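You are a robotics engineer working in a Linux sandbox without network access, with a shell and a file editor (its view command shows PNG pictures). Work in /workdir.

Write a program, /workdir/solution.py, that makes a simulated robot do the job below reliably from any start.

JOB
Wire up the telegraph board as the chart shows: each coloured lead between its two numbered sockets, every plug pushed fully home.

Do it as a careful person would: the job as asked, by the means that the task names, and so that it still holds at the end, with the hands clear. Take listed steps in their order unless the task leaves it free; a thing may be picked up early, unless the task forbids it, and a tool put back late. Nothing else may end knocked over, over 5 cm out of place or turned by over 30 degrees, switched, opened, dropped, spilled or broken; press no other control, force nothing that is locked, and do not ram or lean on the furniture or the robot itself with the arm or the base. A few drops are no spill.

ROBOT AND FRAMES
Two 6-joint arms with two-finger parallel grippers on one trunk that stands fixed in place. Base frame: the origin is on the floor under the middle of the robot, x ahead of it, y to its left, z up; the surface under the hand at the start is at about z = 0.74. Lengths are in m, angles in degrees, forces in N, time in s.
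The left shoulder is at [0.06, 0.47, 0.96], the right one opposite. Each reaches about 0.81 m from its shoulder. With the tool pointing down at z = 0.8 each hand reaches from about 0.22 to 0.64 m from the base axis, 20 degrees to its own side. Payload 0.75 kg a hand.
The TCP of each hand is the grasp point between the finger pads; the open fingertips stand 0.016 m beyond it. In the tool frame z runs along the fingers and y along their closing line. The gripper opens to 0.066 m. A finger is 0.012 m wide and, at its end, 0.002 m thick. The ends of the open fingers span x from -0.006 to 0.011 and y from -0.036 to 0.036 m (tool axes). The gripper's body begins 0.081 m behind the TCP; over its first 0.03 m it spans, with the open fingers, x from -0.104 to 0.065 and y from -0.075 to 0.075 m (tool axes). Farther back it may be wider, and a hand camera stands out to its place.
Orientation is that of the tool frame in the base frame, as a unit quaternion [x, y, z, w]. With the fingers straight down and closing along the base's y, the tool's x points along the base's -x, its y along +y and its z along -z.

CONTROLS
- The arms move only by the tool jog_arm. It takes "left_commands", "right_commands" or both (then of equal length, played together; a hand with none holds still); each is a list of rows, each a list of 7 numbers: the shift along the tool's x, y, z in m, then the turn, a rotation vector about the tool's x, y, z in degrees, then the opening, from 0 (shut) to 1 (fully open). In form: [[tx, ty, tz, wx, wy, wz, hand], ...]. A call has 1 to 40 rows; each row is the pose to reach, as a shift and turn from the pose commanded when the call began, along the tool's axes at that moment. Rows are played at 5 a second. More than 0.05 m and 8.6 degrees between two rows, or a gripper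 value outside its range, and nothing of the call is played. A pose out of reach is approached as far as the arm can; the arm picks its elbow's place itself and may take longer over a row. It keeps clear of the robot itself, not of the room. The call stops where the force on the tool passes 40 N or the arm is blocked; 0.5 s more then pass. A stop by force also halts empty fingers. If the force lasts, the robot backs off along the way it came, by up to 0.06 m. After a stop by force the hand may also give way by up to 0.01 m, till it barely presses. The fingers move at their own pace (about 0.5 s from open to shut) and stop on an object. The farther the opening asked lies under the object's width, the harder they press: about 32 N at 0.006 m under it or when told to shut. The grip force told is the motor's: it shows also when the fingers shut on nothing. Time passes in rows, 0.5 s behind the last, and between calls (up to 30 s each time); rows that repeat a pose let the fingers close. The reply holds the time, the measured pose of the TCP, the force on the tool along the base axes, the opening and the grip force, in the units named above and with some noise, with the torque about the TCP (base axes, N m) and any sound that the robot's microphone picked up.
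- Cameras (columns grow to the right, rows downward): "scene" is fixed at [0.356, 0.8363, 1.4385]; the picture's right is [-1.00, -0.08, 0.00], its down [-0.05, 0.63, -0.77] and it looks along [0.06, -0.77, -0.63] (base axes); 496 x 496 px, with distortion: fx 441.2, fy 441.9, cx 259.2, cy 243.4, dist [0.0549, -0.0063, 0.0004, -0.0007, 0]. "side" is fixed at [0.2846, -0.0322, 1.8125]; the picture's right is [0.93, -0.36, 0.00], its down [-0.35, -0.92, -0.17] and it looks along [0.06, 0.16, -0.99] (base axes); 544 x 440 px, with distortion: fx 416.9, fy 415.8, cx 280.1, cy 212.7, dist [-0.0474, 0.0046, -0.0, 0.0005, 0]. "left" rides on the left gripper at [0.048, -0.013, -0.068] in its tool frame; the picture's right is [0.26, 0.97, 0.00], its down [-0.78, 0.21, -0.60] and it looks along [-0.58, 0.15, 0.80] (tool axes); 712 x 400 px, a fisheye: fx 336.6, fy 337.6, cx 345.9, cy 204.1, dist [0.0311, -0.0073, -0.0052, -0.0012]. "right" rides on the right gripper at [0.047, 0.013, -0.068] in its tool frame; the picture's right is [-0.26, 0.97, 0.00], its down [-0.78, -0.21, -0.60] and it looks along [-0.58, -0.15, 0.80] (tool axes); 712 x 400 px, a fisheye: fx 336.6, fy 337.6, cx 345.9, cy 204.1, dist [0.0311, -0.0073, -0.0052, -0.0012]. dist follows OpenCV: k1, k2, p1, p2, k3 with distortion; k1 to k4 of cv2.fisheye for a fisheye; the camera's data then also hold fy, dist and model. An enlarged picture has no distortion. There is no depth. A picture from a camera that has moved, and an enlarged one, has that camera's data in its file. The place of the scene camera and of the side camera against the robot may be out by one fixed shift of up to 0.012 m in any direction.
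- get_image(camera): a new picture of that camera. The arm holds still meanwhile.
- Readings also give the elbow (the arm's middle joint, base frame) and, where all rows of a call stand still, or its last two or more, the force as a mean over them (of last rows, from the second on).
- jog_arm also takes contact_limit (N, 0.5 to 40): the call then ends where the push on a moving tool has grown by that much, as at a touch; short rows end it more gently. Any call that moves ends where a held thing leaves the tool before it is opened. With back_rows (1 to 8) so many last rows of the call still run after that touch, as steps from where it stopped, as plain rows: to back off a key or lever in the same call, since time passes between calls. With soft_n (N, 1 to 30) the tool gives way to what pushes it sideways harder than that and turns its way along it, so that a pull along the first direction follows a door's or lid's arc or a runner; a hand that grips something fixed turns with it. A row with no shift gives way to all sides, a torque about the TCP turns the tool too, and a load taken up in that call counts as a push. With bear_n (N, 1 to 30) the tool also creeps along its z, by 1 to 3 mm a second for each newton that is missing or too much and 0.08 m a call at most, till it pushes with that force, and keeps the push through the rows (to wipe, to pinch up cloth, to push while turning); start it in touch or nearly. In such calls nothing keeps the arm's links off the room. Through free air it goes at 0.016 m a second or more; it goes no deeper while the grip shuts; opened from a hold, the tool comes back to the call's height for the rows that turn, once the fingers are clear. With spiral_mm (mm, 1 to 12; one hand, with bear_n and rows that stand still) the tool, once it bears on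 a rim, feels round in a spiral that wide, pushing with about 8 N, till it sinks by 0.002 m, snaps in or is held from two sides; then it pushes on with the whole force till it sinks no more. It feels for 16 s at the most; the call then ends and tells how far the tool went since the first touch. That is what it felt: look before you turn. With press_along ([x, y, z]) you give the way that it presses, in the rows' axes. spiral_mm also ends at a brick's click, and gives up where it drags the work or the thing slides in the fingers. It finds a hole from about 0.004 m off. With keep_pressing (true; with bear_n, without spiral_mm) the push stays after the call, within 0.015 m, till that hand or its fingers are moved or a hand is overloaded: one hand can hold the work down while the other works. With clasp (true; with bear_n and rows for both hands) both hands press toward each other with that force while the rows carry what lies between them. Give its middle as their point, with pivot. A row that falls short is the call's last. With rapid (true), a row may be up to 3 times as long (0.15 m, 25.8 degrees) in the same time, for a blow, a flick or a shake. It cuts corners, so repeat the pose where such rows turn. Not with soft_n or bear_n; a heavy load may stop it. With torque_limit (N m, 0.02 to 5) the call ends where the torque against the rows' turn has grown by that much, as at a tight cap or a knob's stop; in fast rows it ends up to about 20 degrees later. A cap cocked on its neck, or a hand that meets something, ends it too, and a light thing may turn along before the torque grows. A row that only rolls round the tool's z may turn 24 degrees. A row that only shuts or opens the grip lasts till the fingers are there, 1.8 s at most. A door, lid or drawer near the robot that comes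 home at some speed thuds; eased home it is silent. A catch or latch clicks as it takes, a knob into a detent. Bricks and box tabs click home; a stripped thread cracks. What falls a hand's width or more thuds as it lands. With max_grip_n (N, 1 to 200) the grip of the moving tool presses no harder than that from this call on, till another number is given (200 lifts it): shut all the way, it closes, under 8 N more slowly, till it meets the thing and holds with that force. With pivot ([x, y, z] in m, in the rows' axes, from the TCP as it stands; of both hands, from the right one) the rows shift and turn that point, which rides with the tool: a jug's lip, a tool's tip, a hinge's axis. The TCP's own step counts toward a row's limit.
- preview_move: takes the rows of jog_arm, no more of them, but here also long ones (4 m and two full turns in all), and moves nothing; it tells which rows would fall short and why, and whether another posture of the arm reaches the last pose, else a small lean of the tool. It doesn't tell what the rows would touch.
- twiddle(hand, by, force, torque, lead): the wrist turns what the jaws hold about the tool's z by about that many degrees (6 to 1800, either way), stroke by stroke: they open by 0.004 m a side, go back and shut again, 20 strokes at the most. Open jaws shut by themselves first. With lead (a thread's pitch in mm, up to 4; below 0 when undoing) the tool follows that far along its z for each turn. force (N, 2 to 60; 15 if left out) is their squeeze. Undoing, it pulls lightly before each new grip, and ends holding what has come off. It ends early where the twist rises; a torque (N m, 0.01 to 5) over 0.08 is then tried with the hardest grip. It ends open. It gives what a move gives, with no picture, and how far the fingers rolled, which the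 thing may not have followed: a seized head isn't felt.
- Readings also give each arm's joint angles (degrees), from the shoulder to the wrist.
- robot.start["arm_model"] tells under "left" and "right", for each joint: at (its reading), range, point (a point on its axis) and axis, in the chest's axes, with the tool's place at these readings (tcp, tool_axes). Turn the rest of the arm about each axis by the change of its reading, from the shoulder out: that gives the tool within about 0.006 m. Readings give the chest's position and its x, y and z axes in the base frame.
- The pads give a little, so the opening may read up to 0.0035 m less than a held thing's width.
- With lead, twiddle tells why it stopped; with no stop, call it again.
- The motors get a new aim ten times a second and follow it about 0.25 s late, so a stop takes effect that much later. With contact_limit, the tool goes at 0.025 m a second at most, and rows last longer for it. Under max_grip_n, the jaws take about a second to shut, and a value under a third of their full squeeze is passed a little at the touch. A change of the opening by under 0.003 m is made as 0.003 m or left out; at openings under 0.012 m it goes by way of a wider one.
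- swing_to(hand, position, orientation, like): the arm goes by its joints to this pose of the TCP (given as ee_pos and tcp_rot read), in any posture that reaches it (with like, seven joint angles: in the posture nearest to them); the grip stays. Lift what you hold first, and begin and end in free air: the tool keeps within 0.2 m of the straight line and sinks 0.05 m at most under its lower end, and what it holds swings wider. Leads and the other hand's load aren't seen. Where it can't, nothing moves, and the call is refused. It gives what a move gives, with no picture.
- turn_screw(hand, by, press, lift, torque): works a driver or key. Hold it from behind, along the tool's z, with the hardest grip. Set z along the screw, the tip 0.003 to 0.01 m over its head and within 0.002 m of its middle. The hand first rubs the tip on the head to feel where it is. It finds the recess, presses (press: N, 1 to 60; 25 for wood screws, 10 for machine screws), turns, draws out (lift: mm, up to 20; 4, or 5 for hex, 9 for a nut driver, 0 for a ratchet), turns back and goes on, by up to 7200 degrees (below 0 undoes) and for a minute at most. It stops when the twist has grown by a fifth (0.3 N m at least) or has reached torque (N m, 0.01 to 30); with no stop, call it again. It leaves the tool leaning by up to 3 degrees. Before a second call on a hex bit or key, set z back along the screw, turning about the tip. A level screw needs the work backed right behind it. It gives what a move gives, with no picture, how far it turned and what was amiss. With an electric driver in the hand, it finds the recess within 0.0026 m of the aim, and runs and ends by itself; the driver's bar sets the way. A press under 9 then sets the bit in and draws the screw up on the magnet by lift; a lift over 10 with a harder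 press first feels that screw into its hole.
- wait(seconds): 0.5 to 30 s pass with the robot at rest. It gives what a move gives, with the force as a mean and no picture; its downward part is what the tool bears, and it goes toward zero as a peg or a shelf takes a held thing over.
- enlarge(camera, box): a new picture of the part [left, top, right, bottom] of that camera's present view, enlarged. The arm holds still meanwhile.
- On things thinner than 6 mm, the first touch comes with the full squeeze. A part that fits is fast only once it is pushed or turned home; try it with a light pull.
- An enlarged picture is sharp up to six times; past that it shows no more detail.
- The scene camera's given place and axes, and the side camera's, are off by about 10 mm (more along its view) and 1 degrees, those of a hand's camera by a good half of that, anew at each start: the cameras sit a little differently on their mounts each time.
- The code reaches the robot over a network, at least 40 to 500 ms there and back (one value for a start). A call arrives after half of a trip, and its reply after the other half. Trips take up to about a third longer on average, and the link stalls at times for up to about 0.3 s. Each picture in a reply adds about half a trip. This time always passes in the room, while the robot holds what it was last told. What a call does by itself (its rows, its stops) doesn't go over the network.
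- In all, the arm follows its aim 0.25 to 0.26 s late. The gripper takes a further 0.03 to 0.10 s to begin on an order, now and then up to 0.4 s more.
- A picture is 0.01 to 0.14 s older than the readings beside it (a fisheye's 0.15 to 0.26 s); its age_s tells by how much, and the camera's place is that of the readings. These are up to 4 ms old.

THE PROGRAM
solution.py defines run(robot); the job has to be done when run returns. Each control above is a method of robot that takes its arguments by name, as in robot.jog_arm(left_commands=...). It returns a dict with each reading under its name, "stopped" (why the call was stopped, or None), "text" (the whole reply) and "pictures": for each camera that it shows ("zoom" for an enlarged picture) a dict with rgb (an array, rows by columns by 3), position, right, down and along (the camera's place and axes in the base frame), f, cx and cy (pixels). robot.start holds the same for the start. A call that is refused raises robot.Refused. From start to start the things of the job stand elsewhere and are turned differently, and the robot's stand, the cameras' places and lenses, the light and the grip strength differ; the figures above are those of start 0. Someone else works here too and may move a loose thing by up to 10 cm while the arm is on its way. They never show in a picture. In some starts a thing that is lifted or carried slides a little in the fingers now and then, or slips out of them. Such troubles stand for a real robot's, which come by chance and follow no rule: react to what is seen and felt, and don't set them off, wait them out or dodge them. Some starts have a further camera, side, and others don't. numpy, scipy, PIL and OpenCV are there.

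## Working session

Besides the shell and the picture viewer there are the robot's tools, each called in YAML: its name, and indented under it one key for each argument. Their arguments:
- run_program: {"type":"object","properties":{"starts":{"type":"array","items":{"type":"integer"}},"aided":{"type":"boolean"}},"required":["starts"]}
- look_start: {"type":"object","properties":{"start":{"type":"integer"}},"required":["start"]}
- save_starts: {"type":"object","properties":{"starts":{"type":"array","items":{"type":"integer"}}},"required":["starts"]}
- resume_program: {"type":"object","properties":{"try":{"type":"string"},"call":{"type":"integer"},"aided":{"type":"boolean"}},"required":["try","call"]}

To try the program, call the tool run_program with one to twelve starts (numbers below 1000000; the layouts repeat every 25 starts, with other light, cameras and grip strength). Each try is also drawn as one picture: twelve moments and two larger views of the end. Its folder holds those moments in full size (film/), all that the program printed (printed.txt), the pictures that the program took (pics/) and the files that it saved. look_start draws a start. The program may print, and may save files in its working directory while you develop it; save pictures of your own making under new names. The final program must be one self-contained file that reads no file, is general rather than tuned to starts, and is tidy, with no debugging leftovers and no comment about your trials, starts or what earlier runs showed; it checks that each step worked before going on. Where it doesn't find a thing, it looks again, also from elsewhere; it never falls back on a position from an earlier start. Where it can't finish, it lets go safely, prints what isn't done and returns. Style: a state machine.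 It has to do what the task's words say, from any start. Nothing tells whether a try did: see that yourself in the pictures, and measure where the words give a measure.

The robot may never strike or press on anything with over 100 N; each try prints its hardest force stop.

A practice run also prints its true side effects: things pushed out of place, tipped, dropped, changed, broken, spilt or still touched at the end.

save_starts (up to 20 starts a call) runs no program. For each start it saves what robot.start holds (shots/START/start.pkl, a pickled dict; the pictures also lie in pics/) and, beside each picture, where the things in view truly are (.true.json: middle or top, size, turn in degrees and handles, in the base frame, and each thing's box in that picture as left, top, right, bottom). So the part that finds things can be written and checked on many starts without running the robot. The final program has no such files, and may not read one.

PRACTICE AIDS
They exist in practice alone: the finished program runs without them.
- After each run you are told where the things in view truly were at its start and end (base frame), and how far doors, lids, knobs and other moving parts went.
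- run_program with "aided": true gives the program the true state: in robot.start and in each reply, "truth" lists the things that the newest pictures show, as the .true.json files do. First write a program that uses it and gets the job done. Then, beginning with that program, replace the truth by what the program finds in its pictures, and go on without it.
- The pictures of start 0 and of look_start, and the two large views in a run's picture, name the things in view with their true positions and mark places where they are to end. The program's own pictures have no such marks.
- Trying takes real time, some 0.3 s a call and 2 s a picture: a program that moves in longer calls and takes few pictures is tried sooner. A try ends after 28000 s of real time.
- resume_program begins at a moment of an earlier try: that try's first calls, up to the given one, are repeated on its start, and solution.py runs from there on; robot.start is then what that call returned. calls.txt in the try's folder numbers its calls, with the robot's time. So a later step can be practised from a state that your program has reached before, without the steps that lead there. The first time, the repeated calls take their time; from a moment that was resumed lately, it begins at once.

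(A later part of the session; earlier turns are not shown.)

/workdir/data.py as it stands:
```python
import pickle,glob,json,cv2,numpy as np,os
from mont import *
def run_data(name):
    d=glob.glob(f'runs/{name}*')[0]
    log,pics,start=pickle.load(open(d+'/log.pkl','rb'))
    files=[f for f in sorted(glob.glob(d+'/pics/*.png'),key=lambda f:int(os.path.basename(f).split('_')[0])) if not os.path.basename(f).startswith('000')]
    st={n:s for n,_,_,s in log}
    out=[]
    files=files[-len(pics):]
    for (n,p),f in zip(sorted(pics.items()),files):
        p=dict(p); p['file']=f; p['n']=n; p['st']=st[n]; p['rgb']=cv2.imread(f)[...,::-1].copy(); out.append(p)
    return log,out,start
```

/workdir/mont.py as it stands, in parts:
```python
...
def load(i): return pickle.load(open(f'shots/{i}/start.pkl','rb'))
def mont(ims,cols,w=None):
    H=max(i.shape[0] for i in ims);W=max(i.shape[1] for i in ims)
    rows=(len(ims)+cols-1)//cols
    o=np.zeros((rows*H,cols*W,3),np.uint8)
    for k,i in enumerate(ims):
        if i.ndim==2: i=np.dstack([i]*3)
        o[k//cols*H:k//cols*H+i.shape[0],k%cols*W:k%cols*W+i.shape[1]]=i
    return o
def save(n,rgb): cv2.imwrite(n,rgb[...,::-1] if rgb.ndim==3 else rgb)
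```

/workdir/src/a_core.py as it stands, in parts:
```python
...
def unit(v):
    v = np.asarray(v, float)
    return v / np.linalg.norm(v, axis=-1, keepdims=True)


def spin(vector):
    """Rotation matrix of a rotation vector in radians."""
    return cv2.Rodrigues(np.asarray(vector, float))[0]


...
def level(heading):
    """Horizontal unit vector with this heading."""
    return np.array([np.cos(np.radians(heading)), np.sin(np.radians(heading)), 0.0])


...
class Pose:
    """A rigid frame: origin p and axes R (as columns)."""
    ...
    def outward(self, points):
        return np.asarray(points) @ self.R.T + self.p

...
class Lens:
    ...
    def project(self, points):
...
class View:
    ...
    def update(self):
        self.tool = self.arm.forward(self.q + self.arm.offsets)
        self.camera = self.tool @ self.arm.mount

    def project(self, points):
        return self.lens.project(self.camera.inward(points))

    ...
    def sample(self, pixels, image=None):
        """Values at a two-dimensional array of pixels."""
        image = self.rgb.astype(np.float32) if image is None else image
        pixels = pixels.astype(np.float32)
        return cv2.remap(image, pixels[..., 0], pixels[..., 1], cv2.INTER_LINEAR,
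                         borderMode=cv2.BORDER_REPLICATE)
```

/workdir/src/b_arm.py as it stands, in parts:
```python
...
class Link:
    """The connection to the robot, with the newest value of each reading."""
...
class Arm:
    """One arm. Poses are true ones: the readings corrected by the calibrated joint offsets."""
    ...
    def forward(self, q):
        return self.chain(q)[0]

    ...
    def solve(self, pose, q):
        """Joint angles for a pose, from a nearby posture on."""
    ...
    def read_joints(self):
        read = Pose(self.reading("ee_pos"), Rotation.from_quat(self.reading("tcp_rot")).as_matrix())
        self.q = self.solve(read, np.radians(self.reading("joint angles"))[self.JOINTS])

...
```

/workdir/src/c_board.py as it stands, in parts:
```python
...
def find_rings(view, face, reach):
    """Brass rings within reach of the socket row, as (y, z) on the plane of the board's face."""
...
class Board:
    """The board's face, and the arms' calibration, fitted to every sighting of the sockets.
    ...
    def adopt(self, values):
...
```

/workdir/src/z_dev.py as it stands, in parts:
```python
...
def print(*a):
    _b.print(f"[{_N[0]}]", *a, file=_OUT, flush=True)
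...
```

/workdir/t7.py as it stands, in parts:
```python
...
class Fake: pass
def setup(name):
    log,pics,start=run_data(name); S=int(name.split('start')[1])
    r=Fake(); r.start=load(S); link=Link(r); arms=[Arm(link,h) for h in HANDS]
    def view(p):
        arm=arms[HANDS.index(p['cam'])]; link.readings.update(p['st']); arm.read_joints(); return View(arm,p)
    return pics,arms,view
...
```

```bash
cd /workdir; cat > t8.py <<'E'
from t7 import *
pics,arms,view=setup('008_start1'); B=Board(arms); B.adopt(pickle.load(open('runs/008_start1/values.pkl','rb')))
z=[p for p in pics if p['box']]
ims=[p['rgb'][::-1,::-1] for p in z]
save('v/s.png',mont(ims,2))
for p in pics[-3:]:
    v=view(p); print(p['box'],find_rings(v,B.face,0.015)*1000)
v=view(pics[-2]); r=find_rings(v,B.face,0.015)[0]
a=np.linspace(0,6.28,60); rr=np.arange(0,0.0101,0.00025)
P=B.face.outward(np.stack([0*np.outer(rr,a),r[0]+np.outer(rr,np.cos(a)),r[1]+np.outer(rr,np.sin(a))],-1))
print([(round(x*1000,2),*map(int,c[[0,2]])) for x,c in zip(rr.tolist(),v.sample(v.project(P)).mean(1))])
E
python3 t8.py
```

```text
None [[109.21   0.19 950.14]
 [161.57   0.27 954.87]]
[287, 134, 387, 234] [[109.59   0.44 911.75]]
[222, 69, 452, 299] [[109.53   0.39 922.75]]
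[(0.0, 53, 57), (0.25, 52, 58), (0.5, 53, 59), (0.75, 53, 59), (1.0, 53, 59), (1.25, 53, 58), (1.5, 53, 59), (1.75, 53, 59), (2.0, 56, 63), (2.25, 90, 102), (2.5, 144, 164), (2.75, 152, 166), (3.0, 163, 121), (3.25, 182, 87), (3.5, 185, 84), (3.75, 184, 84), (4.0, 184, 84), (4.25, 184, 84), (4.5, 184, 84), (4.75, 184, 84), (5.0, 184, 84), (5.25, 184, 83), (5.5, 184, 83), (5.75, 184, 84), (6.0, 183, 83), (6.25, 184, 83), (6.5, 184, 83), (6.75, 184, 84), (7.0, 184, 83), (7.25, 184, 84), (7.5, 184, 84), (7.75, 178, 88), (8.0, 71, 58), (8.25, 54, 62), (8.5, 54, 62), (8.75, 53, 61), (9.0, 54, 61), (9.25, 53, 61), (9.5, 54, 62), (9.75, 54, 62), (10.0, 54, 62)]
```

View /workdir/v/s.png

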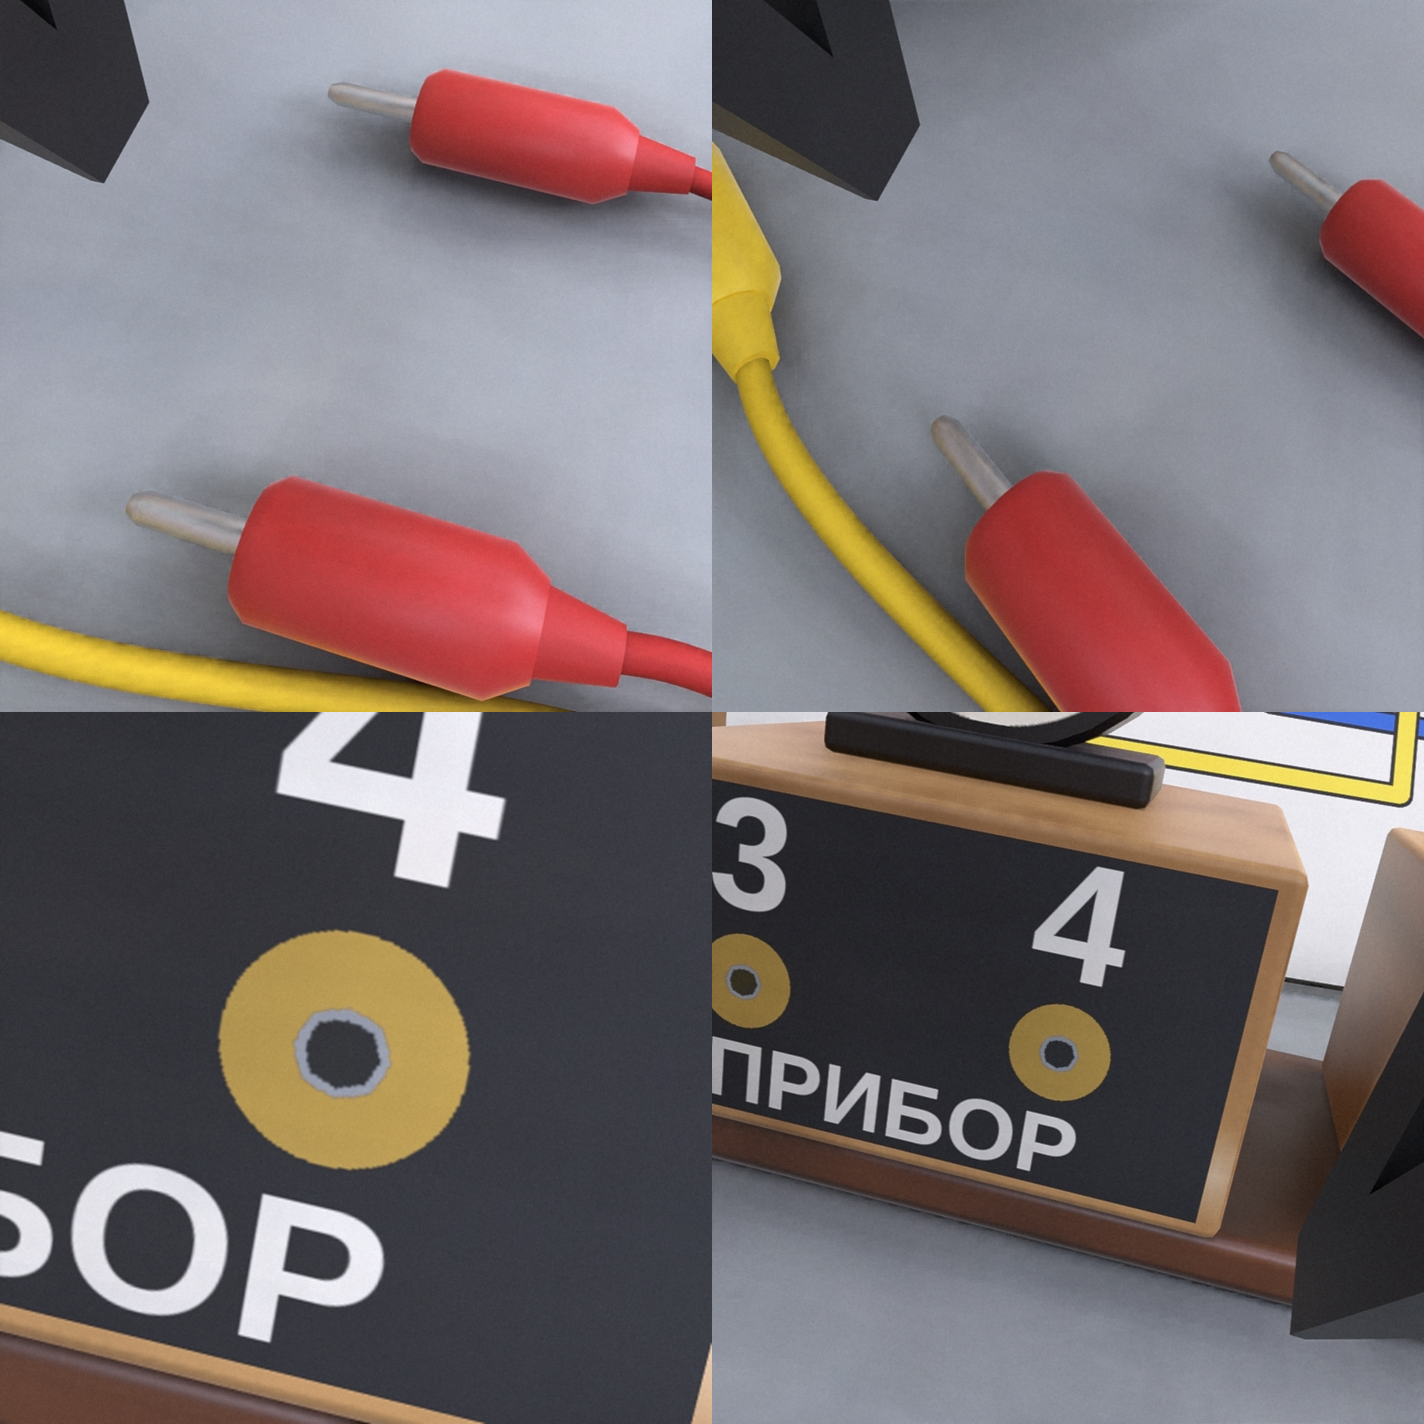

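```bash
cd /workdir; cat > t9.py <<'E'
from t7 import *
def joints(name,h,lo,hi):
    log,pics,start=pickle.load(open(glob.glob('runs/'+name+'*')[0]+'/log.pkl','rb'))
    r=Fake(); r.start=load(int(name.split('start')[1])); link=Link(r); arm=Arm(link,h)
    cmd=arm.forward(arm.q); qp=arm.q; qcp=qp
    for n,nm,k,st in log:
        if nm=='jog_arm' and h+'_commands' in k:
            w=k[h+'_commands'][-1]; cmd=cmd@Pose(w[:3],spin(np.radians(w[3:6])))
            link.readings.update(st); arm.read_joints(); qc=arm.solve(cmd,arm.q)
            if lo<=n<=hi: print(n,'dcmd',np.degrees(qc-qcp),'dq',np.degrees(arm.q-qp),'lag',np.degrees(qc-arm.q))
            qp=arm.q;qcp=qc
if __name__=='__main__':
    joints('008_start1','left',42,70)
    pics,arms,view=setup('008_start1'); B=Board(arms); B.adopt(pickle.load(open('runs/008_start1/values.pkl','rb')))
    v=view([p for p in pics if p['box']][0]); ims=[]
    for c in ([0.432,0.286,0.7465],[0.44,0.23,0.7465]):
        c=np.array(c); a=level(8); n=unit(np.cross(a,v.camera.p-c))
        S,T=np.meshgrid(np.arange(-0.035,0.03,0.00005),np.arange(-0.01,0.01,0.00005))
        o=v.sample(v.project(c+S[...,None]*a+T[...,None]*n)).astype(np.uint8)
        o[::100,::3]=0; o[::3,::100]=0; ims.append(o); print(v.camera.p-c)
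    save('v/s.png',mont(ims,1))
E
python3 t9.py
```

```text
43 dcmd [ -6.74  30.33 -19.22  10.74   2.76 -95.24] dq [ -14.25   26.63  -16.41   19.98   -3.1  -108.75] lag [ -5.62   4.24  -7.34   4.52  11.48 -17.36]
44 dcmd [ 0.29  0.08  0.17 -0.76  0.31  0.39] dq [ 0.    0.37 -0.32 -0.12  1.   -0.13] lag [ -5.33   3.95  -6.86   3.88  10.78 -16.83]
45 dcmd [ 0.07 -1.39  0.77 -0.08 -0.48  0.06] dq [ 0.47 -0.02  0.11 -0.93 -0.31  0.94] lag [ -5.73   2.57  -6.19   4.73  10.61 -17.72]
46 dcmd [-0.3  -0.02  0.    0.3   0.03 -0.38] dq [ 0.01 -0.    0.11  0.01 -0.1  -0.16] lag [ -6.04   2.55  -6.3    5.02  10.75 -17.94]
47 dcmd [-0.2  -0.04 -0.07  0.3   0.11 -0.1 ] dq [-0.1  -0.03  0.06  0.36 -0.08 -0.36] lag [ -6.14   2.54  -6.43   4.96  10.94 -17.68]
48 dcmd [-0.1  -0.05 -0.08 -0.15  0.51  0.61] dq [-0.31 -0.3   0.06  0.34  0.19  0.04] lag [ -5.93   2.79  -6.57   4.47  11.26 -17.11]
49 dcmd [ 0.48  1.26 -0.63 -0.24 -0.66  0.09] dq [-0.06 -0.02  0.02 -0.01 -0.37  0.1 ] lag [ -5.4    4.07  -7.22   4.24  10.96 -17.13]
50 dcmd [0. 0. 0. 0. 0. 0.] dq [0. 0. 0. 0. 0. 0.] lag [ -5.4    4.07  -7.22   4.24  10.96 -17.13]
53 dcmd [-2.12 -1.94  2.85  3.49 -6.54 25.45] dq [-1.48 -0.84  2.79  1.67 -7.16 26.17] lag [ -6.04   2.97  -7.16   6.07  11.59 -17.85]
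54 dcmd [ 0.19 -0.27  0.22 -0.12 -0.45  0.3 ] dq [ 0.1  -0.14  0.18 -0.74 -0.8   1.24] lag [ -5.95   2.85  -7.13   6.68  11.94 -18.79]
55 dcmd [-0.13  0.17 -1.18  0.36  0.62 -0.35] dq [-0.04 -0.19 -0.29  0.31  0.61 -0.24] lag [ -6.04   3.2   -8.02   6.73  11.95 -18.91]
56 dcmd [ 0.    1.09  1.21 -0.6  -0.56 -0.2 ] dq [-0.09  0.1   0.03  0.12 -0.1  -0.86] lag [ -5.95   4.2   -6.84   6.01  11.49 -18.25]
57 dcmd [ 0.22 -0.09  0.37 -0.22 -0.18  0.34] dq [ 0.01  0.14  0.27 -0.13 -0.41  0.08] lag [ -5.74   3.97  -6.75   5.92  11.72 -17.99]
58 dcmd [ 0.06 -0.89 -1.37  0.56  0.6   0.25] dq [ 0.23  0.   -0.26 -0.55  0.2   1.33] lag [ -5.91   3.08  -7.85   7.03  12.12 -19.08]
59 dcmd [-0.35 -0.1   0.73  0.07  0.29 -0.67] dq [-0.07 -0.09  0.33  0.7  -0.19 -1.27] lag [ -6.2    3.07  -7.46   6.4   12.59 -18.47]
60 dcmd [-0.  0. -0. -0.  0. -0.] dq [-0.03  0.06 -0.09  0.15  0.16  0.02] lag [ -6.17   3.02  -7.37   6.24  12.43 -18.49]
63 dcmd [ 12.88  -2.17  10.01 -45.27 -31.34 102.18] dq [ 13.82   2.23   2.35 -68.51 -10.97 124.75] lag [ -7.11  -1.39   0.3   29.48  -7.94 -41.05]
64 dcmd [ 0.28 -1.1  -0.96  2.91 -0.25 -2.38] dq [-0.05  0.1  -0.76  0.49 -0.68 -0.78] lag [ -6.79  -2.6    0.09  31.91  -7.5  -42.66]
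65 dcmd [-0.01 -0.25  0.86 -1.75  0.25  1.5 ] dq [ 0.16 -0.02 -0.01 -0.17  0.22  0.24] lag [ -6.96  -2.82   0.96  30.33  -7.47 -41.4 ]
66 dcmd [-0.34 -0.04  0.16  0.22  0.19  0.08] dq [-0.21 -0.25  0.72 -0.84  0.02  1.14] lag [ -7.09  -2.61   0.41  31.39  -7.3  -42.45]
67 dcmd [ 0.49  1.31 -0.6   0.05  0.17 -0.05] dq [ 0.1  -0.02 -0.24  1.82  0.05 -1.98] lag [ -6.7   -1.27   0.05  29.62  -7.18 -40.52]
68 dcmd [ 0.08  0.11 -0.11 -0.01 -0.6   0.24] dq [ 0.16  0.1  -0.3  -0.49 -0.03  0.93] lag [ -6.78  -1.26   0.23  30.09  -7.76 -41.21]
69 dcmd [-0.39  0.05  0.87 -0.9  -0.04  0.22] dq [-0.25  0.03  0.15 -0.88 -0.36  0.23] lag [ -6.93  -1.25   0.96  30.08  -7.44 -41.21]
70 dcmd [-0. -0. -0.  0.  0. -0.] dq [-0.06  0.05 -0.05  0.85  0.06 -0.86] lag [ -6.87  -1.29   1.01  29.22  -7.5  -40.36]
[-0.02  0.02  0.11]
[-0.03  0.07  0.11]
```

View /workdir/v/s.png

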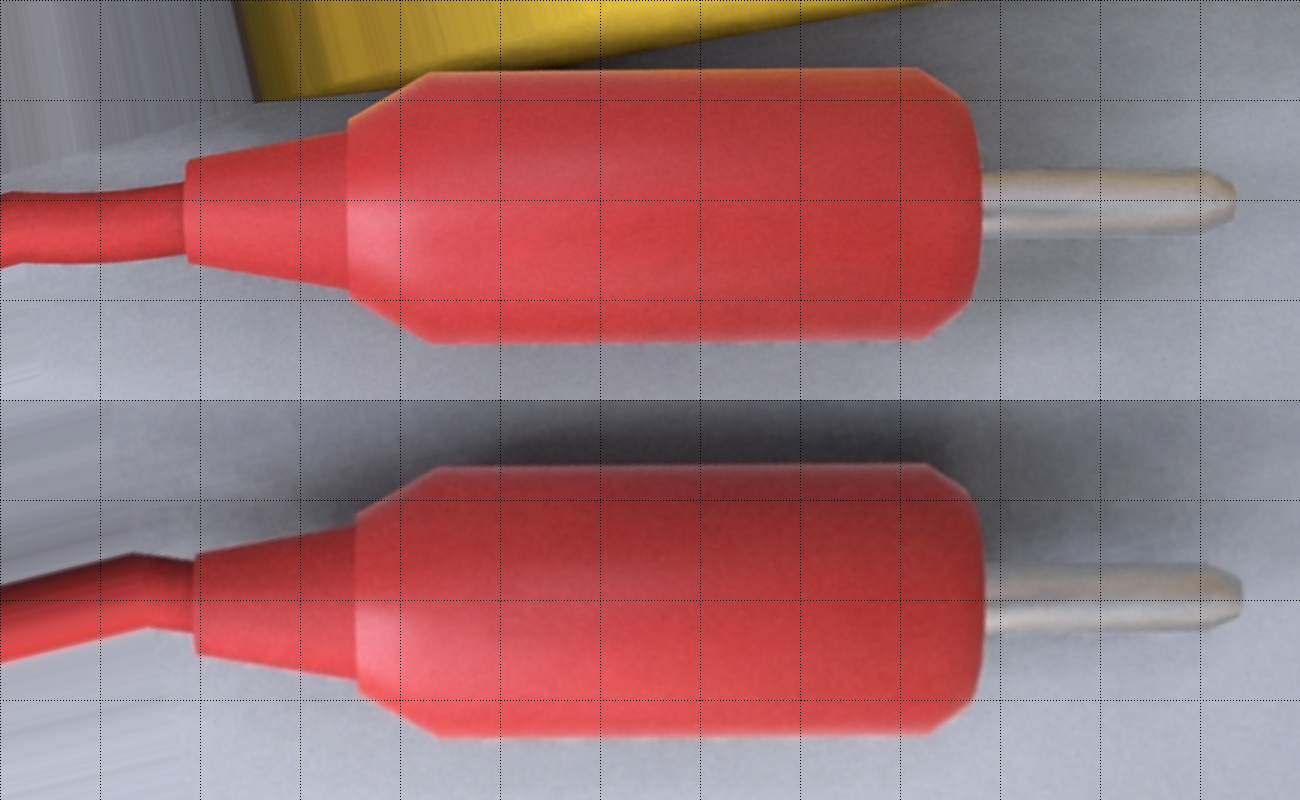

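```bash
cd /workdir; python3 - <<'E'
from t9 import *
joints('008_start1','left',0,42)
log,pics,start=pickle.load(open('runs/008_start1/log.pkl','rb'))
for n,nm,k,st in log:
    if nm=='jog_arm':
        ex=[l for l in st['text'].split('\n') if not any(l.startswith(a) for a in ('t:','left_','right_','chest','left joints','right joints'))]
        if ex: print(n,ex)
E
```

```text
1 dcmd [-19.97 -19.13  30.14  -0.01 -12.26 -19.88] dq [-19.81 -17.7   28.67   0.21 -11.96 -19.58] lag [-0.15 -1.44  1.47 -0.23 -0.31 -0.3 ]
22 dcmd [-0.  0. -0. -0. -0.  0.] dq [ 0.   -0.26  0.28 -0.01 -0.14 -0.11] lag [-0.15 -1.18  1.19 -0.22 -0.17 -0.19]
23 dcmd [ 63.68  24.7  -14.19 -37.97 -18.59  81.56] dq [ 63.88  23.59 -12.56 -38.8  -18.72  82.01] lag [-0.35 -0.07 -0.44  0.61 -0.04 -0.63]
25 dcmd [ -8.33  10.95  -2.29   2.18 -14.   -32.89] dq [ -8.5   10.97  -2.21   1.79 -14.12 -32.6 ] lag [-0.18 -0.09 -0.52  1.01  0.08 -0.92]
27 dcmd [ -0.65  26.76 -31.78  -3.74  18.8   43.01] dq [ -0.92  26.51 -31.53  -3.33  18.45  42.22] lag [ 0.09  0.16 -0.77  0.6   0.43 -0.13]
29 dcmd [ -27.64  -19.2    26.27   59.96  -16.95 -108.1 ] dq [ -27.47  -17.93   26.09   60.2   -17.34 -107.73] lag [-0.08 -1.12 -0.59  0.36  0.83 -0.5 ]
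31 dcmd [  29.95   -7.25   33.15 -101.     -2.57  128.38] dq [  29.53   -9.03   32.1  -100.48   -1.74  127.41] lag [ 0.34  0.66  0.46 -0.16  0.    0.47]
33 dcmd [ -43.67   -6.32   -4.92  109.07  -23.16 -165.7 ] dq [-31.    -7.3    3.41  44.3  -36.05 -85.39] lag [-12.34   1.64  -7.87  64.6   12.9  -79.84]
35 dcmd [ 14.23  11.15 -29.02 -50.99  37.86  93.78] dq [  8.74  11.05 -32.92   6.15  51.39  35.56] lag [ -6.85   1.73  -3.96   7.46  -0.63 -21.63]
37 dcmd [  1.32  -8.94  -7.69  36.97  10.84 -86.02] dq [  3.63  -8.98  -6.13  34.18  -0.9  -87.34] lag [ -9.16   1.77  -5.53  10.25  11.11 -20.3 ]
39 dcmd [ 15.67   6.31   5.92 -30.67 -11.96 134.  ] dq [ 12.87  13.66  -5.   -30.48   2.35 134.22] lag [ -6.36  -5.59   5.39  10.06  -3.2  -20.52]
41 dcmd [-19.51 -18.26  20.92  15.16  -4.42 -73.52] dq [-12.74 -24.39  30.84  11.45 -13.24 -63.17] lag [-13.13   0.54  -4.53  13.76   5.62 -30.87]
33 ["left hand out of reach, approached as far as the arm can: row 5 (row 5: the arm can't take that pose from this posture; short by 0.016 m and 5.0 degrees)"]
```

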